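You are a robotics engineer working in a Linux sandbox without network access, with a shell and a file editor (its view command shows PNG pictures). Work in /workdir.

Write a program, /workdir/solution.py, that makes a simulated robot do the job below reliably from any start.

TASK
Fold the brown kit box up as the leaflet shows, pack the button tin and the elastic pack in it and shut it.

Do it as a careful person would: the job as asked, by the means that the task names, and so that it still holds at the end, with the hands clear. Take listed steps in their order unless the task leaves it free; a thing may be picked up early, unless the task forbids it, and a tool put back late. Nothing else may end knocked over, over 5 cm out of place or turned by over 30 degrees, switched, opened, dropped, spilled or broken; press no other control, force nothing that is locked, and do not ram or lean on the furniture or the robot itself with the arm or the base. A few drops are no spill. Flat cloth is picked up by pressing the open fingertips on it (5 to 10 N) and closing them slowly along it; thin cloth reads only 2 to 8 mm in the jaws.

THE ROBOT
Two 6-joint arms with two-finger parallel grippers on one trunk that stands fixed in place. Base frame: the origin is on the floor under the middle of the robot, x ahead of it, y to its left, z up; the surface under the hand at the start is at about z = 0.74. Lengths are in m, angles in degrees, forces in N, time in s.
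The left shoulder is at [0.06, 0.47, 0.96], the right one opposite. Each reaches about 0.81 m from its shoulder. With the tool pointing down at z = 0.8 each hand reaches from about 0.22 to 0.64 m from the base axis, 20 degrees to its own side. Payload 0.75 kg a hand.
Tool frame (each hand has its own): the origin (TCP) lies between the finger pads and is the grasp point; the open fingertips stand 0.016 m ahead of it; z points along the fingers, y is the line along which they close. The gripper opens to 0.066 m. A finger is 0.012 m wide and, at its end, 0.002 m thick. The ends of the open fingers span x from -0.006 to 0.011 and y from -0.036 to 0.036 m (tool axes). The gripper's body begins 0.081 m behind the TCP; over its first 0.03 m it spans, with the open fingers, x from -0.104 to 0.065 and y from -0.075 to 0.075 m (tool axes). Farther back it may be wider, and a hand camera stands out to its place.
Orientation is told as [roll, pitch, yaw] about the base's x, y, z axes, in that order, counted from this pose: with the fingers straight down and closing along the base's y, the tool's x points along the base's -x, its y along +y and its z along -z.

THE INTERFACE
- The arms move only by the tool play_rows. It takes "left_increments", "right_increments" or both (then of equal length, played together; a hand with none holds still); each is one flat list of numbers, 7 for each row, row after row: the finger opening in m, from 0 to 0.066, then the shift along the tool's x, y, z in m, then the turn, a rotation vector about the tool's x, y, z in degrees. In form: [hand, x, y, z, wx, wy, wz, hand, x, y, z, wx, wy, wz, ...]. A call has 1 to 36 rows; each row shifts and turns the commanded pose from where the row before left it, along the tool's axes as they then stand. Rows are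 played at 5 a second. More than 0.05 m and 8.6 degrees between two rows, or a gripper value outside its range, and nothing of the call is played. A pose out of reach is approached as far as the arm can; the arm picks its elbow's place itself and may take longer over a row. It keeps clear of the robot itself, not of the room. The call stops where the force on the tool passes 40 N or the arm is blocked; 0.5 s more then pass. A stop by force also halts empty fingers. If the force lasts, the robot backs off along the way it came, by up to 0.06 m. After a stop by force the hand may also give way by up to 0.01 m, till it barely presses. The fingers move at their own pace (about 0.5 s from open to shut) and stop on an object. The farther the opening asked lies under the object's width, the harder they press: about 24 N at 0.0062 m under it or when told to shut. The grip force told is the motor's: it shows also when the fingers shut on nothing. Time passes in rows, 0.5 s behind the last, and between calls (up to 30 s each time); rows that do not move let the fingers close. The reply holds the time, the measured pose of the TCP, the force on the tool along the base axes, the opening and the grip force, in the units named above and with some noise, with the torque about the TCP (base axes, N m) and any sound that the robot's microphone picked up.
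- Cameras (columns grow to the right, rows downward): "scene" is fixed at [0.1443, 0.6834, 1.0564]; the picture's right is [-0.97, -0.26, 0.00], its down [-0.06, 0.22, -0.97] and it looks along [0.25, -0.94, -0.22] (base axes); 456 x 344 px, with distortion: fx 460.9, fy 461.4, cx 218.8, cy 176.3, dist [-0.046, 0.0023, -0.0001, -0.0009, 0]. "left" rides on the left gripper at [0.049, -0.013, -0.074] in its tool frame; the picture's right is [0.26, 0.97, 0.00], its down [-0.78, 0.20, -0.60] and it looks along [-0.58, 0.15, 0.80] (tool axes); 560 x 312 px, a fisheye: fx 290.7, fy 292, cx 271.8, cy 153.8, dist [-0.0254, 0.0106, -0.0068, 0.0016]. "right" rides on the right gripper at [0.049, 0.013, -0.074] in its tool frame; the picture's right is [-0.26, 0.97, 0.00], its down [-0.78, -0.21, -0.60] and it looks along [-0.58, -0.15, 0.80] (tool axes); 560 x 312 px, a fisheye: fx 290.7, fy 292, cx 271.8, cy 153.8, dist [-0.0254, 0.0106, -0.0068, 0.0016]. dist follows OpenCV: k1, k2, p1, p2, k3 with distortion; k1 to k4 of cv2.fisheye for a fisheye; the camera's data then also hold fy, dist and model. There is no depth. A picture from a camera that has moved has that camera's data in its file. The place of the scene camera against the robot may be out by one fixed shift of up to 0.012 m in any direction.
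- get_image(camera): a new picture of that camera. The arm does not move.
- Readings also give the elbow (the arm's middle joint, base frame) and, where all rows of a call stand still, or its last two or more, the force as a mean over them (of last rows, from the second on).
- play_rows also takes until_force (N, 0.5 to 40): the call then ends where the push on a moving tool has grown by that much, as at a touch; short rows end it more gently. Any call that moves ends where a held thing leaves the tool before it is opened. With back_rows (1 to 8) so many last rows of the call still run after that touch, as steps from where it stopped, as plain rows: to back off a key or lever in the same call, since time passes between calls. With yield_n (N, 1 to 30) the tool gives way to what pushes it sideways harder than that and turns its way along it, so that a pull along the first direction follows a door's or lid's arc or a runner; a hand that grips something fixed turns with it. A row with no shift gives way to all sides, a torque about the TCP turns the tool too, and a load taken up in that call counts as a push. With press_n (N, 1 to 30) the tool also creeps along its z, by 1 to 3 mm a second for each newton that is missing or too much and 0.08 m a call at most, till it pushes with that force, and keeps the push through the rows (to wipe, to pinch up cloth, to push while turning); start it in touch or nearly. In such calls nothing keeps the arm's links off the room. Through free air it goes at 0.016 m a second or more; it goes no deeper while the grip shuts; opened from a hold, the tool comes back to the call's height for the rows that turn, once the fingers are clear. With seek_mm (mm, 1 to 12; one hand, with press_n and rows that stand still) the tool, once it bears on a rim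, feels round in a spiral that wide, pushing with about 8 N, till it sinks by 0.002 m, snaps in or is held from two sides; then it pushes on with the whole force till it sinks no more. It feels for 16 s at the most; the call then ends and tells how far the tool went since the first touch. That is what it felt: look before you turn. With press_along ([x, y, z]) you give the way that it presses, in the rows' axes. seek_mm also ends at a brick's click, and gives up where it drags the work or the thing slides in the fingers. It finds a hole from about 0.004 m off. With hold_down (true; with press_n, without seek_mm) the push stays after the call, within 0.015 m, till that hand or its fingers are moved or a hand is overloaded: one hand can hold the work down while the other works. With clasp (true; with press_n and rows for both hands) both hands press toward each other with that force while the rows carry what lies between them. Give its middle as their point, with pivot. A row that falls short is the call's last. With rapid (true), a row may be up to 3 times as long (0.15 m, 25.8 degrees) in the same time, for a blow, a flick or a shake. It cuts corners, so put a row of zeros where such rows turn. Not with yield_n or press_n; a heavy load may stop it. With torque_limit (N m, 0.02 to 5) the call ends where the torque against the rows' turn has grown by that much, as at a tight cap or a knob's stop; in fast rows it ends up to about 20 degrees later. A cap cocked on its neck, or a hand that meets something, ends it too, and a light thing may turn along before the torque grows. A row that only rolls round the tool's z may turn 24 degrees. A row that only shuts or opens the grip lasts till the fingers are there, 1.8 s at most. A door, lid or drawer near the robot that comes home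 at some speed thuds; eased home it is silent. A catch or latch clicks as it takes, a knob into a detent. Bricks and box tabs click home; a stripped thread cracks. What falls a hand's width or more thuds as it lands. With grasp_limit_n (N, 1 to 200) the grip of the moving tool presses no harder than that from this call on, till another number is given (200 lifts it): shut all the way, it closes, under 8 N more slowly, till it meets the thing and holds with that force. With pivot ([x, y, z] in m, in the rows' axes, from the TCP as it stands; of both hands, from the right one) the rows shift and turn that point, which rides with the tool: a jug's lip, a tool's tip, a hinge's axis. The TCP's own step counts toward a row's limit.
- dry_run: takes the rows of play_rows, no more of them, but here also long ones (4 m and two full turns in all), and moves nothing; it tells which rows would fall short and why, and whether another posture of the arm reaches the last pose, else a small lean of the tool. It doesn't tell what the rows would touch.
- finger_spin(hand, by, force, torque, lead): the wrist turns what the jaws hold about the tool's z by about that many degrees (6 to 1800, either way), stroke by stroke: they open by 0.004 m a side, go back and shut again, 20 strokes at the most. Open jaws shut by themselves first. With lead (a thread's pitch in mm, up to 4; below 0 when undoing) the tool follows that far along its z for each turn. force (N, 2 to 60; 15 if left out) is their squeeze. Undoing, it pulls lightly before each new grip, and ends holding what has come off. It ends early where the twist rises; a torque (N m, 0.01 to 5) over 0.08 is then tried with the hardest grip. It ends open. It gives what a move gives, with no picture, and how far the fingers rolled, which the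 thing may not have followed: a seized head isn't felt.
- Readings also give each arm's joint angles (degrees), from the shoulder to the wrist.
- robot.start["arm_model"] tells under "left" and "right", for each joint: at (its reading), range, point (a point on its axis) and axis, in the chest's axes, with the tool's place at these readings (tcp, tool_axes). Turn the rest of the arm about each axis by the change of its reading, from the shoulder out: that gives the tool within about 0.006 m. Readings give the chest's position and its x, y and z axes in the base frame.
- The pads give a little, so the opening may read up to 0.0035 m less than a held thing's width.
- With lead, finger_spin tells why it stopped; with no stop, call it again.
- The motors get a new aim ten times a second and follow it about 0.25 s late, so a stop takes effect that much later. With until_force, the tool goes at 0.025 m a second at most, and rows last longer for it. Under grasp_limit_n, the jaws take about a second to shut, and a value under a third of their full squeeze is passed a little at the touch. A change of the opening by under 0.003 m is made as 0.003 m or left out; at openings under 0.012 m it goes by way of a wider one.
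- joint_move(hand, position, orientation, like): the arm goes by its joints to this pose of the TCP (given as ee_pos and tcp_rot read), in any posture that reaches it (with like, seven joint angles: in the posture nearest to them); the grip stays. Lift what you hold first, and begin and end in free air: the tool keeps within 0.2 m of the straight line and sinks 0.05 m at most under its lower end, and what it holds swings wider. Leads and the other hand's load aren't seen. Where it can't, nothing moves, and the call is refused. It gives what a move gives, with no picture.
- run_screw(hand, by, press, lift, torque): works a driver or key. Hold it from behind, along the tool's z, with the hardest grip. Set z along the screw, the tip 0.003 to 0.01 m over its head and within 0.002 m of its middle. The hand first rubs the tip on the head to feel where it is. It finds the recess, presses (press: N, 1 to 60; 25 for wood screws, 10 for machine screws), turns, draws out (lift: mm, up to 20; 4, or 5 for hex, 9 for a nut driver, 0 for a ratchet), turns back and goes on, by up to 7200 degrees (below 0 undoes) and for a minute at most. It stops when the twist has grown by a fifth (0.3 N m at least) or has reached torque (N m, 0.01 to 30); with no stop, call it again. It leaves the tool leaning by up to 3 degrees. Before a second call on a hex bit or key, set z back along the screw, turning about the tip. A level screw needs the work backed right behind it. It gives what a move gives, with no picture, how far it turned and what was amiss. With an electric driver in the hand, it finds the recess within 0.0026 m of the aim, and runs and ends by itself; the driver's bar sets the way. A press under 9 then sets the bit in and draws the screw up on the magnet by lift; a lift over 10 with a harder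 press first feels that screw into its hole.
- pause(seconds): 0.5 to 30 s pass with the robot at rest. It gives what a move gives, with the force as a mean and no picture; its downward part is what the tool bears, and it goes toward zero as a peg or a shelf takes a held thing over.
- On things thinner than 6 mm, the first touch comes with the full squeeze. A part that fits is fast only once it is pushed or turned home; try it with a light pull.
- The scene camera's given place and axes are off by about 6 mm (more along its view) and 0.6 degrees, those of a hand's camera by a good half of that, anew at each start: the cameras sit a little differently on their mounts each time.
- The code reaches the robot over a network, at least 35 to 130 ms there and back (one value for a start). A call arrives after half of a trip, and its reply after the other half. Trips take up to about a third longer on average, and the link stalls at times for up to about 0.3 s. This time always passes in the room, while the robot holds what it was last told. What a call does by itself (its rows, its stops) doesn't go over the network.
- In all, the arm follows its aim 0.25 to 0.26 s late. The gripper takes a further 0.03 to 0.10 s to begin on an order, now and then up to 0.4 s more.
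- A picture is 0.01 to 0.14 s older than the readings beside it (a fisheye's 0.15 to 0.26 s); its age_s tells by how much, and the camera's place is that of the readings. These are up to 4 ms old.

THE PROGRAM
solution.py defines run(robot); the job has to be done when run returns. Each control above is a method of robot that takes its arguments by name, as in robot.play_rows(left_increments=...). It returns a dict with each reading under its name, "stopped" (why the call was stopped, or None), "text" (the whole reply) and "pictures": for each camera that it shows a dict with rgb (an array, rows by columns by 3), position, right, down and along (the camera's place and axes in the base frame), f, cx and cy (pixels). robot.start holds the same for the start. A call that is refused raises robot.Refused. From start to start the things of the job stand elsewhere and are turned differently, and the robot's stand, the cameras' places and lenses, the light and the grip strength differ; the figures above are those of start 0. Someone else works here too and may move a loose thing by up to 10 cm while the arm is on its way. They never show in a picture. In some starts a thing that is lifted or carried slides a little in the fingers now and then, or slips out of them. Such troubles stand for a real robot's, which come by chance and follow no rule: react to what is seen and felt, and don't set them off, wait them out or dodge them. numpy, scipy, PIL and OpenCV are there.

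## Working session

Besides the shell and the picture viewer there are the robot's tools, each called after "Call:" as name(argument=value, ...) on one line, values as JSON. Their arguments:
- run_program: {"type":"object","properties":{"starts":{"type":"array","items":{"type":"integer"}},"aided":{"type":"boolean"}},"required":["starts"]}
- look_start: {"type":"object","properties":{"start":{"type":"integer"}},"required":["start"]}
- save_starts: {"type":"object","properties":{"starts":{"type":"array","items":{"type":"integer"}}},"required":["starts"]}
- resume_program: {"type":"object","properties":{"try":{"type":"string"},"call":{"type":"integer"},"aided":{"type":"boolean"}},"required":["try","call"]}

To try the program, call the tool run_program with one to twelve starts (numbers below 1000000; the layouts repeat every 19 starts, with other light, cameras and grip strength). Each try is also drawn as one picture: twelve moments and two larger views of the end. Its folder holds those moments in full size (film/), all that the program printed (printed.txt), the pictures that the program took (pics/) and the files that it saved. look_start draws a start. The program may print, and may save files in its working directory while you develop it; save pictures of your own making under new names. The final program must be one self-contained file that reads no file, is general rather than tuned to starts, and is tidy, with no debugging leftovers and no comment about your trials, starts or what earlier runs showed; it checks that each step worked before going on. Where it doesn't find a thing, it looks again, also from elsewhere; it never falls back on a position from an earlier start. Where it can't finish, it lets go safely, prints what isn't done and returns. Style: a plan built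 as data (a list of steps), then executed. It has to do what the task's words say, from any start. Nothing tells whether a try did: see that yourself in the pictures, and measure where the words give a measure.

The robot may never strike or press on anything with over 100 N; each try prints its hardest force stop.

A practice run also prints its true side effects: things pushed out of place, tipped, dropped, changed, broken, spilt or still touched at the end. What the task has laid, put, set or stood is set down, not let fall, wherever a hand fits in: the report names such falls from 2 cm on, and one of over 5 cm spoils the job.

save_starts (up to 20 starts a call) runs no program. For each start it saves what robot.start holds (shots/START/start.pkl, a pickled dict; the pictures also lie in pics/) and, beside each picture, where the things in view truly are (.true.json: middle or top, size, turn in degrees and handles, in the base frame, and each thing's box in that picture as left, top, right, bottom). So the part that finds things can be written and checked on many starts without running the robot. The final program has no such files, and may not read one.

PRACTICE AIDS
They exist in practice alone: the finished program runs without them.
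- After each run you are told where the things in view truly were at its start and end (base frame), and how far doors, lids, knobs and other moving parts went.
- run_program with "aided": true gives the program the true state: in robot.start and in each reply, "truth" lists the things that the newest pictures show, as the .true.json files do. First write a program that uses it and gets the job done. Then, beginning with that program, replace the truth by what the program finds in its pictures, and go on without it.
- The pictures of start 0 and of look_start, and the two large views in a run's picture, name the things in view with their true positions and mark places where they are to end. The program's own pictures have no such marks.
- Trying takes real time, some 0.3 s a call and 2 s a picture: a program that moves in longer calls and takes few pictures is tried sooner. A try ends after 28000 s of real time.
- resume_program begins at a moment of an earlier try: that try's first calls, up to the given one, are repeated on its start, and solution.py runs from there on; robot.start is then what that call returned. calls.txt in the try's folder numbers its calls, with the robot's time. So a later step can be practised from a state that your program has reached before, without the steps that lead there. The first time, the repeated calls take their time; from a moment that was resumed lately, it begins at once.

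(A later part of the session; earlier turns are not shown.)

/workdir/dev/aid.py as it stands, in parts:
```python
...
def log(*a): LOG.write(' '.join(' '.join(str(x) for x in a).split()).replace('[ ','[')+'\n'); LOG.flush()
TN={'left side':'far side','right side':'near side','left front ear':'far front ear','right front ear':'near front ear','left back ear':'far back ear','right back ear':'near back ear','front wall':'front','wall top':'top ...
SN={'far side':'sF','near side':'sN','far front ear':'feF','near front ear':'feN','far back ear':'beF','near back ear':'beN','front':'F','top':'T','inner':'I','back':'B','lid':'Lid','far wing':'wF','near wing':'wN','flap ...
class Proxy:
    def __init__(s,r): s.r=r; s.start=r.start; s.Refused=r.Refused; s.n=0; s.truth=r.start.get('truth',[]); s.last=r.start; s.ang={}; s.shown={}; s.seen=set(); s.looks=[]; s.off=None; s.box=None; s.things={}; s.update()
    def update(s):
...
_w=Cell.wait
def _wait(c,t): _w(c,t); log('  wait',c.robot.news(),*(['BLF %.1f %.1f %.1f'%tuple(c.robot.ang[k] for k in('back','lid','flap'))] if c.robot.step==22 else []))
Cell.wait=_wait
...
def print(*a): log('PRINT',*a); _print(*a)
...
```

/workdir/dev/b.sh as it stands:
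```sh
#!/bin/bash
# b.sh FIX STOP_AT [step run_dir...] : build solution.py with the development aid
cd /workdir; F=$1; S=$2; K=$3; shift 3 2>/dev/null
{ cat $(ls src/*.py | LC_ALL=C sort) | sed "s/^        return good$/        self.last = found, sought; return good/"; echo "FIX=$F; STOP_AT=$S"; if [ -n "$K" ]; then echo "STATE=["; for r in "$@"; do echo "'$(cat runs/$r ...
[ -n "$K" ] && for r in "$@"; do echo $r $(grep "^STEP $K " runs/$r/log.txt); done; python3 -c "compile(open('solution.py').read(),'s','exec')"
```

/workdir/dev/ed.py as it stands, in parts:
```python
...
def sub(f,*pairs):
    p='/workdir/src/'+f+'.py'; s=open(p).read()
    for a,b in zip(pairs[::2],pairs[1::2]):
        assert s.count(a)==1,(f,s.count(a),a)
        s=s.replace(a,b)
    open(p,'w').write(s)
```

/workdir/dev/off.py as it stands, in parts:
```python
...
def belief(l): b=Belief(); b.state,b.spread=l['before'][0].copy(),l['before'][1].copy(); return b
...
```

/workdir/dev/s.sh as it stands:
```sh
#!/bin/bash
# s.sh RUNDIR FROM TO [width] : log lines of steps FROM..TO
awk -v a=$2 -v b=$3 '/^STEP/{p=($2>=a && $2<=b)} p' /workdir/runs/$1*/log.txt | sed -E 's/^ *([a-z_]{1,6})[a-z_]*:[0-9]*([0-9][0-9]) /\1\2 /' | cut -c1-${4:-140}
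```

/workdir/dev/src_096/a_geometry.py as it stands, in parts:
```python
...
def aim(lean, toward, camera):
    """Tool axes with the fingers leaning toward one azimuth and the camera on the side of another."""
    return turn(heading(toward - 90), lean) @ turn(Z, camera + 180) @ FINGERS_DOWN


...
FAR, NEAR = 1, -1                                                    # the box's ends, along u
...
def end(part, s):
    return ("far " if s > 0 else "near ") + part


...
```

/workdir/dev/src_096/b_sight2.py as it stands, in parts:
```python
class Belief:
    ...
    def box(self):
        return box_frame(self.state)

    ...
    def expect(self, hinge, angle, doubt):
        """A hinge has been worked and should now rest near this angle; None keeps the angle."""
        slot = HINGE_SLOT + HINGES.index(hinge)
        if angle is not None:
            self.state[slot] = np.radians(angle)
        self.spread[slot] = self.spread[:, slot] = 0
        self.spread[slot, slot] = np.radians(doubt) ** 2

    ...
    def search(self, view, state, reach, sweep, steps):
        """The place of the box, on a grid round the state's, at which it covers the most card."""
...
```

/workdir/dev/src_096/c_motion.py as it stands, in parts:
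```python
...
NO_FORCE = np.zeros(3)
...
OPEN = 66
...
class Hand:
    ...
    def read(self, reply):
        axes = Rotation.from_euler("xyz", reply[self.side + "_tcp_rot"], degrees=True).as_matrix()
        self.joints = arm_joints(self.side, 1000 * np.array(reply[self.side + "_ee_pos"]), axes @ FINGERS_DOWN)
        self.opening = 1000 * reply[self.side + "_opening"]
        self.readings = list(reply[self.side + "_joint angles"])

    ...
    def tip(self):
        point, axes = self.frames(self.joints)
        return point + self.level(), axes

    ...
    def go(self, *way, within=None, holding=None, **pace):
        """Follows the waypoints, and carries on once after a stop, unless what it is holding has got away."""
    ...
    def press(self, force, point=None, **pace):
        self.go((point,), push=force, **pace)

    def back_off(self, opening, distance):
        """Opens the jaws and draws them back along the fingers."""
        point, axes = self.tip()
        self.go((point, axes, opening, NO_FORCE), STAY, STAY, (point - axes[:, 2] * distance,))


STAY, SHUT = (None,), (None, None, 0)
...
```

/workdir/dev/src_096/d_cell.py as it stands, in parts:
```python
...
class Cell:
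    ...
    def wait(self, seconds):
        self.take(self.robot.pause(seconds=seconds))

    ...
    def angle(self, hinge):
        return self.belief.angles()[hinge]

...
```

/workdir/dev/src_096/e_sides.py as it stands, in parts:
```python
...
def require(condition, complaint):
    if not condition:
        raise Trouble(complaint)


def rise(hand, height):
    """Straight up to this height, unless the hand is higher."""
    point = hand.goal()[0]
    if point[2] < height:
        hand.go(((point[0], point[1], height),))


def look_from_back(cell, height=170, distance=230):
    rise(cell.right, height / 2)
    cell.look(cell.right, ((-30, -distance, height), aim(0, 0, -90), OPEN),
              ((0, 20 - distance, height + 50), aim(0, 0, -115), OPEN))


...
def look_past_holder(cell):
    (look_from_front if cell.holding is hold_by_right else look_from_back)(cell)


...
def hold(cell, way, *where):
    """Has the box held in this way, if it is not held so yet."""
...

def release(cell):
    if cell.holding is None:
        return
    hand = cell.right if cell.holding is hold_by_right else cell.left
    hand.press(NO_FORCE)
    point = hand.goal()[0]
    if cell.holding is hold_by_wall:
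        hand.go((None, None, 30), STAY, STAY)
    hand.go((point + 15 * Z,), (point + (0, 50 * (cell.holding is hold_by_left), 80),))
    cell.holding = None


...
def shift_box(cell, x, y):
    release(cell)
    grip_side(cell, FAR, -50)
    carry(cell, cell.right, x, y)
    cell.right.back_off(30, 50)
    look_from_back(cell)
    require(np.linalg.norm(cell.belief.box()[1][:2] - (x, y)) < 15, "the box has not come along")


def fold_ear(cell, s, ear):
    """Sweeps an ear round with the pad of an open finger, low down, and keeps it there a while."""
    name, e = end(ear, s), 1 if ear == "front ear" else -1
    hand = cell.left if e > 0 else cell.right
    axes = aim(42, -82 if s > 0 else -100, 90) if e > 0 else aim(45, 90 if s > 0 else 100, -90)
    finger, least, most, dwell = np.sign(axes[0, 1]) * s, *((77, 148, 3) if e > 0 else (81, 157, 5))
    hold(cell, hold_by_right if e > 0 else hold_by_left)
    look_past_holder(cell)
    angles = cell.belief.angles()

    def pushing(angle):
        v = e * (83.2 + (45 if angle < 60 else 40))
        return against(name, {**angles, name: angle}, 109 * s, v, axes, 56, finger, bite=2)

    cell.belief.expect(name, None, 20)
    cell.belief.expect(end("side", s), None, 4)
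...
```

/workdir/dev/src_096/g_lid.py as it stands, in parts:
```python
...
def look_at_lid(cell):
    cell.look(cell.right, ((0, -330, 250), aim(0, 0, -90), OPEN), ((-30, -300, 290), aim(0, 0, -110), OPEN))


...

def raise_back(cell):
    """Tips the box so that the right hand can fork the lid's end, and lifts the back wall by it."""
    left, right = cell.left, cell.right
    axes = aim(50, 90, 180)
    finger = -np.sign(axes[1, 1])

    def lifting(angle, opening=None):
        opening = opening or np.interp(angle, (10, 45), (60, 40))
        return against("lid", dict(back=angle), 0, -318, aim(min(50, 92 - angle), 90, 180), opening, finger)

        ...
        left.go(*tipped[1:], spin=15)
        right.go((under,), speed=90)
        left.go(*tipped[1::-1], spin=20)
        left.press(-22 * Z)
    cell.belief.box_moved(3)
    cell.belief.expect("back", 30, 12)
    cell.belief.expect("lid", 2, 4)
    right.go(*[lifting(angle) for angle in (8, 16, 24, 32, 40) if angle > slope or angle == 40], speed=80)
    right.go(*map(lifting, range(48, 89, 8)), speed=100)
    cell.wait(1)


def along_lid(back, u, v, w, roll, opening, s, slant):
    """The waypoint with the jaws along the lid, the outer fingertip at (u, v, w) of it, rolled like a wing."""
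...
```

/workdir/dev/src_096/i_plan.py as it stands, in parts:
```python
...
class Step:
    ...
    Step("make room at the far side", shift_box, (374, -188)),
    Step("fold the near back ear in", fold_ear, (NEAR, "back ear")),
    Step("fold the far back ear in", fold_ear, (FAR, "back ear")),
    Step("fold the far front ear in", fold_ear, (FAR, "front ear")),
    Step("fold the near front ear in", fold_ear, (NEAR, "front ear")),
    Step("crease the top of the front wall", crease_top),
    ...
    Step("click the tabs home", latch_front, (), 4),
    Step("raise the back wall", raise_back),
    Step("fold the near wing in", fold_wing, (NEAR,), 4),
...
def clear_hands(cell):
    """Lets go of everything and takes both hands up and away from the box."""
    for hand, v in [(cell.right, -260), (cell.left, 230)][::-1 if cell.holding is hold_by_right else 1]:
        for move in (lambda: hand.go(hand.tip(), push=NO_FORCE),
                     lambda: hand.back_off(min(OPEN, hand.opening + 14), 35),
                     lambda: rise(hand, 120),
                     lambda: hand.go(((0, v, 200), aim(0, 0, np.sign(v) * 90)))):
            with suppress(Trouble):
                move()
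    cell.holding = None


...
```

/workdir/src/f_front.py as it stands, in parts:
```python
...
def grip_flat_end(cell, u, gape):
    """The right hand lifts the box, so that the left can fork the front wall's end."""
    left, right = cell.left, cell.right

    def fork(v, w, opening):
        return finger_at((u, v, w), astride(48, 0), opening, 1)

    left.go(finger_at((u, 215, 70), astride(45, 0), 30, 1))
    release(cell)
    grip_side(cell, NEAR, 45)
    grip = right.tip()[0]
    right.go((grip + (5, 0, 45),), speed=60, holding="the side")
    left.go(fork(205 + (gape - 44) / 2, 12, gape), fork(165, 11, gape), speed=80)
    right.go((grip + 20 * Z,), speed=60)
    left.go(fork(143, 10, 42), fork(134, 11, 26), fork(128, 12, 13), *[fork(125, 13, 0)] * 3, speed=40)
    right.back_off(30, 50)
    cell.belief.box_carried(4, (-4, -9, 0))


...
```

Call:
resume_program(try="097_start175", call=226, aided=true)

```text
start 175: the program ran to its end; ended at 647 s after 286 calls; force stops 0; side effects: kit box front is still touched; kit box inner is still touched; picture: runs/098_start175/film.png
truly, at the start (base frame, m): brown kit box middle [0.335, -0.146, 0.741], turned 152.0 degrees; button tin middle [0.428, 0.227, 0.755], turned -164.0 degrees; brown kit box inside top [0.334, -0.147, 0.743], turned 152.0 degrees; elastic pack middle [0.446, 0.145, 0.755], turned -173.0 degrees; notions tray middle [0.437, 0.186, 0.746], turned -168.0 degrees; brown kit box left side middle [0.442, -0.203, 0.741], turned to 0.0 degrees (shut 90.0, open 0.0); brown kit box back wall middle [0.283, -0.244, 0.741], turned to -0.0 degrees (shut 90.0, open 0.0); brown kit box left back ear middle [0.39, -0.3, 0.741], turned to 0.0 degrees (shut 90.0, open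 0.0); brown kit box inner wall middle [0.413, 0.001, 0.741], turned to -0.0 degrees (shut 90.0, open 0.0); brown kit box wall top middle [0.4, -0.023, 0.741], turned to -0.0 degrees (shut 90.0, open 0.0); brown kit box right front ear middle [0.281, 0.01, 0.741], turned to -0.0 degrees (shut 90.0, open 0.0); brown kit box front wall middle [0.387, -0.048, 0.741], turned to -0.0 degrees (shut 90.0, open 0.0); brown kit box left front ear middle [0.495, -0.103, 0.741], turned to -0.0 degrees (shut 90.0, open 0.0); brown kit box right side middle [0.228, -0.089, 0.741], turned to 0.0 degrees (shut 90.0, open 0.0); brown kit box lid middle [0.233, -0.338, 0.741], turned to -0.0 degrees (shut 90.0, open 0.0); brown kit box right back ear middle [0.176, -0.187, 0.741], turned to 0.0 degrees (shut 90.0, open 0.0)
truly, at the end (base frame, m): brown kit box middle [0.364, -0.142, 0.742], turned -176.0 degrees; button tin middle [0.428, 0.227, 0.755], turned -164.0 degrees; brown kit box inside top [0.365, -0.143, 0.744], turned -176.0 degrees; elastic pack middle [0.446, 0.145, 0.755], turned -173.0 degrees; brown kit box inner wall middle [0.359, -0.061, 0.766], turned to 89.0 degrees (shut 90.0, open 0.0); brown kit box front wall middle [0.358, -0.055, 0.766], turned to 90.0 degrees (shut 90.0, open 0.0); brown kit box wall top middle [0.358, -0.058, 0.79], turned to 91.6 degrees (shut 90.0, open 0.0); brown kit box right front ear middle [0.291, -0.063, 0.766], turned to 89.6 degrees (shut 90.0, open 0.0); brown kit box right side middle [0.268, -0.148, 0.767], turned to 89.4 degrees (shut 90.0, open 0.0); brown kit box left side middle [0.461, -0.134, 0.767], turned to 89.9 degrees (shut 90.0, open 0.0); brown kit box right back ear middle [0.301, -0.236, 0.768], turned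 to 75.8 degrees (shut 90.0, open 0.0); brown kit box left back ear middle [0.439, -0.221, 0.767], turned to 86.5 degrees (shut 90.0, open 0.0); brown kit box back wall middle [0.372, -0.252, 0.742], turned to -2.2 degrees (shut 90.0, open 0.0); notions tray middle [0.437, 0.186, 0.746], turned -168.0 degrees; brown kit box lid middle [0.38, -0.356, 0.762], turned to 16.1 degrees (shut 90.0, open 0.0); brown kit box right lid wing middle [0.269, -0.367, 0.763], turned to 0.5 degrees (shut 90.0, open 0.0)
truly, parts that move: brown kit box left side turns from 90 (shut) to 0 (open) degrees: 0 at the start, 0 to 153.4 on the way, 89.9 at the end; brown kit box back wall turns from 90 (shut) to 0 (open) degrees: -0 at the start, -2.2 to 0.8 on the way, -2.2 at the end; brown kit box left back ear turns from 90 (shut) to 0 (open) degrees: 0 at the start, -53.3 to 149.9 on the way, 86.5 at the end; brown kit box inner wall turns from 90 (shut) to 0 (open) degrees: -0 at the start, -0.2 to 109.3 on the way, 89 at the end; brown kit box wall top turns from 90 (shut) to 0 (open) degrees: -0 at the start, -0 to 101.6 on the way, 91.6 at the end; brown kit box right front ear turns from 90 (shut) to 0 (open) degrees: -0 at the start, -48.7 to 150.9 on the way, 89.6 at the end; brown kit box front wall turns from 90 (shut) to 0 (open) degrees: -0 at the start, -0.1 to 90.5 on the way, 90 at the end; brown kit box left front ear turns from 90 (shut) to 0 (open) degrees: -0 at the start, -53.4 to 147.4 on the way, 89.6 at the end
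crease the top of the front wall: INJECTED
raise the front wall: INJECTED
roll the front wall over the ears: INJECTED
click the tabs home: INJECTED
```

```bash
cd /workdir && dev/s.sh 098_start175 11 15 130 | grep -v -E "lambda|roll_f|look_f|press_" | sed -E 's/ (but|ela)\[[^]]*\]//g' | tail -n +13 | head -64
```

```text
grip_f68 l [-40 127 17] e [5 2 4] f [-4 6 6] g4.1 box 375 -194 -1 tilt 5 T=24 F=13
grip_f69 r [-99 43 98] e [0 0 -1] f [0 -2 -5] g30.0 tilt 2 F=16
crease99 r [0 -229 172] e [0 1 2] f [-3 0 -5] g65.9
crease05 l [-36 133 8] e [5 0 2] f [-4 7 8] g3.3 box 375 -197 -1
crease07 l [-63 188 8] e [0 -3 2] f [-3 10 7] g2.2 box 353 -143 2 tilt 6 I=4 T=90 F=5
PRINT crease the top of the front wall: INJECTED
LOOK 1 l ok 284 322 err [-2.6 -1.3 0.1] I 3/1~4 T 47/51~6 beN 89/86~1
grip_r77 l [-41 190 86] e [0 0 -1] f [3 0 2] g55.5
grip_r78 l [-42 138 12] e [-1 -2 0] f [-4 6 4] g1.9 box 356 -148 2
crease99 r [0 -231 170] e [0 -1 0] f [1 0 4] g65.9
crease05 l [-42 132 6] e [-1 -1 0] f [0 2 8] g1.9 box 356 -157 2 T=41 F=-0
crease07 l [-43 132 11] e [1 -5 5] f [-1 8 8] g1.9 box 354 -144 3 I=9 T=88
STEP 12 raise the front wall call 293 t 395
raise_27 l [-40 127 12] e [0 0 1] f [1 -1 -1] g1.9
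raise_33 l [-40 119 38] e [0 7 -4] f [-9 21 2] g1.9 I=1 T=62 F=33
wait
raise_35 l [-42 142 91] e [-2 1 -4] f [4 -13 -3] g30.0 T=51 F=14
LOOK 2 l ok 265 305 err [-3.2 -1.8 0.3] beN 89/86~1 F 17/14~1 T 46/51~5
PRINT raise the front wall: INJECTED
LOOK 3 l ok 316 340 err [-4. -1.5 0.3] T 47/51~4 F 17/14~1 beN 89/85~1
STEP 13 roll the front wall over the ears call 322 t 427
wait
wait feN=104 feF=104
close_95 l [-20 75 7] e [0 1 0] f [0 3 6] g28.5 I=58
close_96 l [-20 78 7] e [0 -2 0] f [6 -18 -3] g20.0 I=80 T=85
close_98 l [-20 81 7] e [0 -3 -1] f [7 -19 -5] g15.9 I=94 T=76 FTI 88.9 75.9 94.0
close_01 l [-20 84 7] e [0 1 -1] f [2 -3 -4] g8.1 I=109 T=71 FTI 90.0 70.9 109.3
PRINT roll the front wall over the ears: INJECTED
LOOK 4 l ok 205 304 err [-3.2 -4.5 0.2] beN 89/84~1 sN 87/90~0 I 50/108~22 F 82/90~2 T 59/70~22 feN 87/90~1 sF 84/90~0 feF 85/90~0
close_92 l [-20 68 14] e [0 0 0] f [-5 11 3] g55.5 FTI 89.7 69.9 107.4
close_95 l [-19 78 -1] e [1 4 -8] f [6 -15 3] g28.1 I=84 T=73 FTI 87.8 73.2 84.3
close_96 l [-19 82 0] e [1 2 -7] f [8 -21 -6] g16.6 I=96 T=75 FTI 89.0 74.8 95.7
STOP stopped in row 4 (left hand): the held thing left the tool; the comman
TEXT stopped in row 4 (left hand): the held thing left the tool; the commanded pose is now the measured one
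close_98 l [-20 86 0] e [0 3 -8] f [10 -20 -8] g8.1 box 362 -140 3 I=104 FTI 89.8 76.0 104.4
STEP 14 click the tabs home call 399 t 522
latch_12 l [-21 88 1] e [-1 2 -7] f [4 -12 -6] g15.5 I=101 T=78 FTI 89.6 77.9 101.1
latch_15 l [-21 88 17] e [-1 2 -6] f [0 1 -5] g15.2 I=99 T=80 FTI 89.5 80.4 98.7
HEARD heard: click, click
latch_16 l [-20 86 18] e [-1 0 -5] f [-4 7 -1] g8.9 FTI 89.6 80.7 99.7
latch_17 l [-20 86 18] e [-1 0 -5] f [8 -17 4] g8.9 FTI 89.6 80.7 99.7
latch_18 l [-20 87 17] e [0 0 1] f [-3 9 25] g8.9 FTI 89.6 80.8 99.6
latch_19 l [-25 90 2] e [-5 3 -15] f [1 -5 -10] g15.9 I=96 T=85 FTI 89.5 84.7 95.8
latch_20 l [-21 88 77] e [-1 2 -6] f [0 1 -5] g23.7 FTI 89.4 84.3 94.8
latch_21 l [-21 80 63] e [-1 0 1] f [1 -4 3] g0.0 FTI 89.4 84.3 94.8
latch_23 l [-21 81 47] e [-1 1 -4] f [-6 10 10] g0.0 FTI 89.4 84.7 94.5
latch_23 l [-21 81 46] e [-1 1 -5] f [2 -4 20] g0.0 I=89 T=90 FTI 89.4 90.2 89.0
latch_23 l [-21 81 46] e [-1 1 -5] f [2 -4 28] g0.0 FTI 89.4 91.7 87.5
latch_24 l [-20 80 58] e [0 0 -4] f [6 -16 -3] g0.0 I=87 T=92 FTI 89.4 91.8 87.4
LOOK 5 l ok 259 338 err [-2.8 -3.5 0.4] beN 89/84~1 I 90/87~0
PRINT click the tabs home: INJECTED
LOOK 6 l ok 257 341 err [-2.7 -2.9 -0.3] beN 89/75~1 I 90/87~0
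close_92 l [-19 68 19] e [1 0 5] f [1 -2 3] g55.9 FTI 89.4 91.8 87.4
close_95 l [-21 79 -1] e [-1 5 -8] f [7 -15 3] g27.8 FTI 89.4 91.4 87.8
close_96 l [-21 82 3] e [-1 2 -4] f [8 -21 -5] g15.9 FTI 89.4 91.3 87.9
close_98 l [-20 85 3] e [0 1 -5] f [6 -16 0] g9.6 box 362 -141 4 I=90 FTI 89.5 90.6 89.5
latch_12 l [-21 86 3] e [-1 1 -5] f [-2 1 -3] g14.8 T=90 FTI 89.4 89.9 89.2
latch_20 l [-20 85 80] e [0 1 -3] f [2 -4 -5] g23.7 FTI 89.4 89.9 89.2
latch_21 l [-20 80 63] e [0 0 1] f [5 -13 1] g0.0 FTI 89.4 89.9 89.3
latch_23 l [-20 82 47] e [0 2 -4] f [-5 12 10] g0.0 FTI 89.4 89.9 89.2
latch_23 l [-20 82 47] e [0 2 -4] f [6 -13 21] g0.0 FTI 89.4 90.1 89.1
latch_23 l [-20 82 46] e [0 2 -5] f [3 -9 27] g0.0 FTI 89.4 91.0 88.2
latch_24 l [-19 84 55] e [1 4 -7] f [2 -5 -5] g0.0 FTI 89.4 91.0 88.2
LOOK 7 l ok 254 343 err [-2.6 -2.3 -0.1] beN 89/75~1
```

```bash
cd /workdir && grep -n -E "beN=|beF=" runs/098_start175/log.txt | cut -c1-140; dev/s.sh 098_start175 14 15 140 | grep -A9 INJ| grep -E "lambda|press_"; dev/s.sh 098_start175 15 15 140; for r in runs/09[14]*/; do grep -B400 "^STEP 15" $r/log.txt | grep -oE "be[NF]=[0-9]+" | awk -F= '{a[$1]=$2} END{printf "%s/%s ",a["beN"],a["beF"]}'; done
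```

```text
3:look_from_fr:908 l [-25 210 172] e [0 0 2] f [-4 7 0] g65.9 box 379 -187 2 sF=83 beF=87 feN=86 feF=84 sN=86 beN=90 but[428 227 755 -164 0]
28:<lambda>:1763 r [-21 -37 31] e [1 1 0] f [4 4 -7] g14.1 box 355 -142 2 beN=86
87:<lambda>:1763 r [-18 -38 32] e [1 0 0] f [4 4 -6] g14.1 box 361 -142 3 I=108 beN=84 FTI 89.7 69.9 107.7
123:<lambda>:1763 r [-29 -40 29] e [-1 -1 -2] f [5 4 -6] g14.1 box 361 -143 4 beN=75 FTI 89.4 91.8 87.4
163:END t 646 sF=90 B=-2 beF=86 I=89 T=92 feN=90 F=90 feF=90 sN=89 Lid=16 beN=76 wF=1 wN=0 Fl=2
<lambda>:1762 l [-26 208 167] e [0 0 1] f [-6 8 -2] g65.9 FTI 89.4 91.8 87.4
<lambda>:1763 l [-27 209 199] e [-1 1 -3] f [1 -1 -6] g65.9 FTI 89.4 91.8 87.4
<lambda>:1765 l [-1 230 198] e [-1 0 -2] f [7 -11 0] g65.9 FTI 89.4 91.8 87.4
<lambda>:1762 r [-26 -17 4] e [-2 2 2] f [0 0 0] g0.0 FTI 89.4 91.8 87.4
<lambda>:1763 r [-29 -40 29] e [-1 -1 -2] f [5 4 -6] g14.1 box 361 -143 4 beN=75 FTI 89.4 91.8 87.4
<lambda>:1764 r [-29 -40 119] e [0 0 -1] f [-1 -2 -6] g14.1 FTI 89.4 91.8 87.4
<lambda>:1765 r [-2 -261 198] e [-2 -1 -2] f [-6 0 -2] g14.1 FTI 89.4 91.8 87.4
press_16 r [-21 -22 14] e [-1 -2 -1] f [-6 -3 3] g0.0 FTI 89.4 91.8 87.4
press_17 r [-21 -22 2] e [-1 -2 -1] f [-7 -8 26] g0.0 FTI 89.4 91.8 87.4
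STEP 15 raise the back wall call 480 t 604
releas43 r [-21 -19 2] e [1 1 0] f [-4 -4 8] g0.0 box 364 -140 4
releas47 r [-22 -20 81] e [0 0 -1] f [-1 -1 -6] g0.0
hold_b39 l [-9 84 89] e [1 1 4] f [-4 12 0] g31.8
hold_b40 l [-9 83 15] e [1 -1 3] f [1 -1 6] g8.5 box 363 -142 4
hold_b42 l [-9 83 15] e [1 0 3] f [0 4 24] g8.5
look_f01 r [-20 -19 85] e [1 1 0] f [2 1 -5] g0.0
look_f02 r [-31 -231 170] e [-1 -1 0] f [-1 0 -5] g65.9
LOOK 8 r ok 224 243 err [-1.2 -2. 0.1] beN 89/75~1
raise_71 r [0 -400 114] e [0 0 0] f [-7 6 1] g59.9
raise_75 l [-10 84 15] e [1 0 3] f [3 -5 6] g8.5
raise_77 l [-10 85 15] e [1 -1 3] f [6 -13 -1] g8.5 tilt 9 B=-2
raise_78 r [-1 -301 31] e [-1 0 0] f [3 -2 3] g59.9 tilt 10 B=8
raise_79 l [-10 84 15] e [2 0 3] f [-7 17 2] g8.5 B=2 Lid=2
raise_80 l [-9 84 15] e [2 0 3] f [7 -12 23] g8.5
raise_84 r [1 -252 164] e [1 -1 -1] f [7 -4 -5] g42.5 tilt 2 B=14 T=92 F=90 Lid=30 Fl=2
raise_85 r [0 -77 233] e [0 -1 -1] f [-6 -5 -3] g39.6 B=-2 Lid=16
wait
END t 646 sF=90 B=-2 beF=86 I=89 T=92 feN=90 F=90 feF=90 sN=89 Lid=16 beN=76 wF=1 wN=0 Fl=2
91/86 / 89/87 91/88 91/88 90/87 90/89 89/87 90/90 92/85 89/87 92/88 90/90 90/88 
```

```bash
cd /workdir && python3 - <<'E'
import sys; sys.path.insert(0,'dev')
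from ed import sub
sub('e_sides','''def release(cell):
    if cell.holding is None:
        return
    hand = cell.right if cell.holding is hold_by_right else cell.left
    hand.press(NO_FORCE)''','''def holder(cell):
    return cell.holding and (cell.right if cell.holding is hold_by_right else cell.left)


def release(cell):
    hand = holder(cell)
    if hand is None:
        return
    hand.press(NO_FORCE)''',
'''    (look_from_front if cell.holding is hold_by_right else look_from_back)(cell)''','''    (look_from_front if holder(cell) is cell.right else look_from_back)(cell)''',
'def fold_ear(cell, s, ear):','def fold_ear(cell, s, ear, way_to_hold):',
'    hold(cell, hold_by_right if e > 0 else hold_by_left)\n','    hold(cell, way_to_hold)\n')
sub('i_plan','(NEAR, "back ear"))','(NEAR, "back ear", hold_by_left))','(FAR, "back ear"))','(FAR, "back ear", hold_by_left))',
'(FAR, "front ear"))','(FAR, "front ear", hold_by_right))','(NEAR, "front ear"))','(NEAR, "front ear", hold_by_right))',
'''    Step("raise the back wall", raise_back),''','''    Step("see that the back ears stand square", square_back_ears),
    Step("raise the back wall", raise_back),''',
'''    for hand, v in [(cell.right, -260), (cell.left, 230)][::-1 if cell.holding is hold_by_right else 1]:
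        for move in (lambda: hand.go(hand.tip(), push=NO_FORCE),
                     lambda: hand.back_off(min(OPEN, hand.opening + 14), 35),
                     lambda: rise(hand, 120),
                     lambda: hand.go(((0, v, 200), aim(0, 0, np.sign(v) * 90)))):
            with suppress(Trouble):
                move()
    cell.holding = None
''','''    for hand in (cell.left, cell.right) if holder(cell) is cell.right else (cell.right, cell.left):
        v = 230 if hand is cell.left else -260
        with suppress(Trouble, cell.robot.Refused):
            hand.go(hand.tip(), push=NO_FORCE)
            if hand is holder(cell):
                release(cell)
            else:
                hand.back_off(min(OPEN, hand.opening + 14), 35)
        with suppress(Trouble, cell.robot.Refused):
            rise(hand, 120)
        with suppress(Trouble, cell.robot.Refused):
            hand.go(((0, v, 200), aim(0, 0, np.sign(v) * 90)))
    cell.holding = None
''')
sub('g_lid','''def raise_back(cell):''','''def square_back_ears(cell):
    """An ear that has sprung back would bar the back wall's way."""
    hold(cell, hold_by_wall)
    for s in (NEAR, FAR):
        cell.belief.expect(end("back ear", s), None, 8)
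    look_from_back(cell)
    for s in (NEAR, FAR):
        if cell.angle(end("back ear", s)) < 81:
            fold_ear(cell, s, "back ear", hold_by_wall)


def raise_back(cell):''',
'''    right.go(*map(lifting, range(48, 89, 8)), speed=100)
    cell.wait(1)
''','''    right.go(*map(lifting, range(48, 89, 8)), speed=100)
    right.go(lifting(87, 6), SHUT, STAY, STAY, STAY, ramp=60)
    require(1 < right.opening < 6, "the lid has not come up with the hand")
    right.go(lifting(87, 40), ramp=60)
''')
sub('h_pack','''    release(cell)
    look_at_lid(cell)


def pack''','''    release(cell)
    look_at_lid(cell)
    require_place(cell, x, y)


def pack''')
sub('e_sides','''    require(np.linalg.norm(cell.belief.box()[1][:2] - (x, y)) < 15, "the box has not come along")
''','''    require_place(cell, x, y)
''','''def rise(hand, height):''','''def require_place(cell, x, y):
    require(np.linalg.norm(cell.belief.box()[1][:2] - (x, y)) < 15, "the box has not come along")


def rise(hand, height):''')
p='dev/aid.py'; s=open(p).read(); s=s.replace("c.robot.step==22","c.robot.step==23"); open(p,'w').write(s)
E
grep -n -A16 "^def against" src/a_geometry.py; dev/b.sh 0 19 15 098_start175
```

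```text
173:def against(name, angles, u, v, axes, opening, finger, bite=0.0):
174-    """The waypoint that lays one finger against a panel's outer face, its tip over (u, v)."""
175-    frame, shift = panel_frame(name, angles)
176-    middle = vec(u, v, 0) - frame.T @ axes[:, 1] * finger * opening / 2
177-    points = middle + finger_points(opening, [finger], 78 if name == "lid" else 68) @ (frame.T @ axes).T
178-    if name == "lid":
179-        over = points[:, 1] > PANELS["flap"][3][0][1]
180-    else:
181-        outline = np.float32(PANELS[name][3])
182-        over = np.array([cv2.pointPolygonTest(outline, (float(a), float(b)), False) >= 0 for a, b in points[:, :2]])
183-    middle[2] -= points[over, 2].max() - bite
184-    return frame @ middle + shift, axes, opening
098_start175 STEP 15 raise the back wall call 480 t 604
```

Call:
resume_program(try="098_start175", call=480, aided=true)

```text
start 175: the program ran to its end; ended at 759 s after 80 calls; force stops 0; side effects: kit box front is still touched; kit box inner is still touched; picture: runs/099_start175/film.png
truly, at the start (base frame, m): brown kit box middle [0.335, -0.146, 0.741], turned 152.0 degrees; button tin middle [0.428, 0.227, 0.755], turned -164.0 degrees; brown kit box inside top [0.334, -0.147, 0.743], turned 152.0 degrees; elastic pack middle [0.446, 0.145, 0.755], turned -173.0 degrees; notions tray middle [0.437, 0.186, 0.746], turned -168.0 degrees; brown kit box left side middle [0.442, -0.203, 0.741], turned to 0.0 degrees (shut 90.0, open 0.0); brown kit box back wall middle [0.283, -0.244, 0.741], turned to -0.0 degrees (shut 90.0, open 0.0); brown kit box left back ear middle [0.39, -0.3, 0.741], turned to 0.0 degrees (shut 90.0, open 0.0); brown kit box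 inner wall middle [0.413, 0.001, 0.741], turned to -0.0 degrees (shut 90.0, open 0.0); brown kit box wall top middle [0.4, -0.023, 0.741], turned to -0.0 degrees (shut 90.0, open 0.0); brown kit box right front ear middle [0.281, 0.01, 0.741], turned to -0.0 degrees (shut 90.0, open 0.0); brown kit box front wall middle [0.387, -0.048, 0.741], turned to -0.0 degrees (shut 90.0, open 0.0); brown kit box left front ear middle [0.495, -0.103, 0.741], turned to -0.0 degrees (shut 90.0, open 0.0); brown kit box right side middle [0.228, -0.089, 0.741], turned to 0.0 degrees (shut 90.0, open 0.0); brown kit box lid middle [0.233, -0.338, 0.741], turned to -0.0 degrees (shut 90.0, open 0.0); brown kit box right back ear middle [0.176, -0.187, 0.741], turned to 0.0 degrees (shut 90.0, open 0.0)
truly, at the end (base frame, m): brown kit box middle [0.364, -0.14, 0.741], turned -175.0 degrees; button tin middle [0.428, 0.227, 0.755], turned -164.0 degrees; brown kit box inside top [0.364, -0.142, 0.743], turned -175.0 degrees; elastic pack middle [0.446, 0.145, 0.755], turned -173.0 degrees; brown kit box front wall middle [0.357, -0.054, 0.766], turned to 90.0 degrees (shut 90.0, open 0.0); brown kit box inner wall middle [0.358, -0.06, 0.766], turned to 87.3 degrees (shut 90.0, open 0.0); brown kit box wall top middle [0.358, -0.057, 0.79], turned to 93.3 degrees (shut 90.0, open 0.0); brown kit box right side middle [0.268, -0.148, 0.766], turned to 90.2 degrees (shut 90.0, open 0.0); brown kit box left side middle [0.461, -0.132, 0.766], turned to 89.8 degrees (shut 90.0, open 0.0); brown kit box lid flap middle [0.388, -0.428, 0.855], turned to -8.6 degrees (shut 90.0, open 0.0); brown kit box right back ear middle [0.302, -0.225, 0.766], turned to 97.9 degrees (shut 90.0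, open 0.0); brown kit box left back ear middle [0.44, -0.219, 0.766], turned to 87.2 degrees (shut 90.0, open 0.0); brown kit box back wall middle [0.373, -0.247, 0.755], turned to 32.3 degrees (shut 90.0, open 0.0); brown kit box lid middle [0.38, -0.339, 0.808], turned to -3.0 degrees (shut 90.0, open 0.0); brown kit box right lid wing middle [0.288, -0.34, 0.826], turned to 88.6 degrees (shut 90.0, open 0.0); brown kit box left lid wing middle [0.472, -0.325, 0.826], turned to 88.2 degrees (shut 90.0, open 0.0)
truly, parts that move: brown kit box left side turns from 90 (shut) to 0 (open) degrees: 0 at the start, 0 to 90.2 on the way, 89.8 at the end; brown kit box back wall turns from 90 (shut) to 0 (open) degrees: -0 at the start, -1.7 to 81 on the way, 32.3 at the end; brown kit box left back ear turns from 90 (shut) to 0 (open) degrees: 0 at the start, 0 to 89 on the way, 87.2 at the end; brown kit box inner wall turns from 90 (shut) to 0 (open) degrees: -0 at the start, -0.2 to 109.3 on the way, 87.3 at the end; brown kit box wall top turns from 90 (shut) to 0 (open) degrees: -0 at the start, -0 to 101.6 on the way, 93.3 at the end; brown kit box right front ear turns from 90 (shut) to 0 (open) degrees: -0 at the start, -0 to 104.5 on the way, 89.6 at the end; brown kit box front wall turns from 90 (shut) to 0 (open) degrees: -0 at the start, -0.1 to 90.5 on the way, 90 at the end; brown kit box left front ear turns from 90 (shut) to 0 (open) degrees: -0 at the start, -0 to 104.1 on the way, 89.6 at the end
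```

```bash
cd /workdir && cat runs/099_start175/log.txt | grep -v -E "lambda|look_f|press_" | sed -E 's/ (but|ela)\[[^]]*\]//g' | cut -c1-125 | head -44
```

```text
STEP 15 see that the back ears stand square call 480 t 604
TEXT right joints allow a turn about the tool's z of: [230.0, -120.0]
release:951 r [-20 -19 3] e [2 1 1] f [-3 -3 8] g0.0 box 364 -139 4 sF=90 beF=87 I=88 T=91 feN=90 F=89 feF=90 sN=90 beN=75
release:955 r [-22 -20 81] e [-1 0 -1] f [0 -2 -6] g0.0
TEXT left joints allow a turn about the tool's z of: [240.0, -100.0]
hold_by_wall:1347 l [-9 84 88] e [1 1 3] f [-8 18 0] g31.8
hold_by_wall:1348 l [-9 82 14] e [1 -1 2] f [3 -3 5] g8.5 box 364 -142 4
hold_by_wall:1350 l [-8 82 14] e [2 -1 2] f [0 4 22] g8.5
TEXT taken
LOOK 0 r ok 234 243 err [-1.8 -2.1 0.1]
fold_ear:1132 r [-35 -113 10] e [1 -1 0] f [-6 -4 9] g55.5
fold_ear:1133 r [-47 -48 10] e [4 -2 0] f [8 1 -5] g55.9 box 364 -140 4 beN=159
wait beN=164
fold_ear:1136 r [-33 -110 68] e [-1 0 -2] f [6 3 -6] g55.9 beN=98
LOOK 1 r ok 234 244 err [-1.1 -2.7 0.5]
STEP 16 raise the back wall call 508 t 646
raise_back:1390 r [1 -401 115] e [1 0 0] f [-6 4 1] g59.9
raise_back:1394 l [-11 84 14] e [1 1 2] f [-1 5 3] g8.5
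raise_back:1396 l [-11 86 14] e [1 1 2] f [6 -14 -1] g8.5 tilt 9 B=-2
raise_back:1397 r [-1 -301 30] e [-1 0 -1] f [1 -1 4] g59.9 tilt 9 B=7
raise_back:1398 l [-11 83 14] e [1 1 2] f [-6 15 3] g8.5 B=2 Lid=2
raise_back:1399 l [-11 83 14] e [1 1 2] f [5 -10 22] g8.5
raise_back:1403 r [0 -252 164] e [0 -1 -1] f [6 -3 -6] g43.3 tilt 2 B=28 T=93 Lid=13 Fl=2
raise_back:1404 r [0 -77 232] e [0 -1 -2] f [-7 -8 -4] g40.3 B=77 Lid=12
raise_back:1405 r [0 -98 231] e [0 -1 -1] f [3 2 0] g1.9 B=79 Lid=9 Fl=-4
raise_back:1407 r [0 -82 234] e [0 -1 -1] f [-7 -6 -2] g40.0 Fl=-0
STEP 17 fold the near wing in call 528 t 672
fold_wing:1437 r [-122 -91 183] e [2 -1 1] f [6 4 1] g22.2 beF=89 Lid=7
fold_wing:1439 r [-124 -101 181] e [0 -1 0] f [4 6 2] g1.9 B=81
fold_wing:1454 r [-85 -150 172] e [-1 0 -1] f [-1 0 5] g1.9 B=57 Lid=4 wN=104
fold_wing:1456 r [-65 -170 162] e [-3 -3 -1] f [-9 -4 1] g4.1 Lid=-2 wN=148 Fl=-21
wait B=60
fold_wing:1459 r [-91 -181 264] e [0 -1 0] f [0 1 -5] g24.1 B=31 beF=87 wN=89 Fl=-8
look_at_lid:1356 r [0 -330 249] e [0 0 -1] f [-7 1 -4] g65.9
LOOK 2 r ok 260 264 err [0.2 -2.1 0.7] T 90/93~0
STEP 18 fold the far wing in call 543 t 712
fold_wing:1444 r [142 -323 141] e [0 -1 1] f [-2 1 1] g65.9
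fold_wing:1445 r [124 -240 91] e [0 2 -2] f [8 -3 0] g1.9
fold_wing:1454 r [83 -224 119] e [-1 2 -1] f [9 0 -4] g1.9 wF=103
fold_wing:1456 r [63 -237 101] e [1 0 -2] f [3 2 2] g4.4 Lid=-4 wF=148 Fl=-20
wait
fold_wing:1459 r [90 -296 183] e [-1 1 0] f [-1 1 -5] g24.1 wF=88 Fl=-9
look_at_lid:1356 r [0 -330 251] e [0 0 1] f [9 0 2] g65.9
LOOK 3 r ok 273 279 err [0.4 -1.5 -0.2] I 90/87~0 T 90/93~0 Fl -11/-9~2
```

```bash
cd /workdir && cp -r src dev/src_099 && python3 - <<'E'
import glob,re,numpy as np,ast,collections
for f in sorted(glob.glob('runs/08[3-9]*/log.txt')+glob.glob('runs/09*/log.txt')):
    last={}; step=0
    for l in open(f):
        if l.startswith('STEP'): step=l.split()[1]
        for k,pat in (('box',r' box (-?\d+) (-?\d+)'),('but',r'but\[(-?\d+) (-?\d+)'),('ela',r'ela\[(-?\d+) (-?\d+)')):
            m=re.search(pat,l)
            if m:
                p=np.array(m.groups(),float)
                if k in last and np.hypot(*(p-last[k]))>18 and not re.match('carry|crease|pack:',l) and (k=='box' or int(step)>19 and not l.startswith('pack8') or int(step)<19): print(f[5:17],step,k,(p-last[k]).astype(int),l[:22].strip())
                last[k]=p
src=''.join(open(f).read() for f in sorted(glob.glob('src/*.py')))
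t=ast.parse(src); names=collections.Counter(re.findall(r'[A-Za-z_]\w*',src))
d=set()
for n in ast.walk(t):
    if isinstance(n,(ast.FunctionDef,ast.ClassDef)): d.add(n.name)
    if isinstance(n,ast.Name) and isinstance(n.ctx,ast.Store): d.add(n.id)
    if isinstance(n,ast.Attribute) and isinstance(n.ctx,ast.Store): d.add(n.attr)
print([x for x in d if names[x]<2])
for fn in ast.walk(t):
    if isinstance(fn,ast.FunctionDef):
        st={n.id for n in ast.walk(fn) if isinstance(n,ast.Name) and isinstance(n.ctx,ast.Store)}|{a.arg for a in fn.args.args}
        ld={n.id for n in ast.walk(fn) if isinstance(n,ast.Name) and isinstance(n.ctx,ast.Load)}
        if st-ld-{'_','self'}: print(fn.name,st-ld-{'_','self'})
E
```

```text
087_start116 14 box [ 17 143] <lambda>:1733 l [25 23
087_start116 14 box [ 1 30] press_floor:916 r [-19
087_start116 14 box [18 20] press_floor:917 r [-17
087_start116 14 box [-41 -25] look_from_fr:908 l [-4
087_start133 20 but [ 23 -19] hover_over:1649 l [-33
094_start163 21 ela [-10 -28] hover_over:1659 l [85
['run']
```

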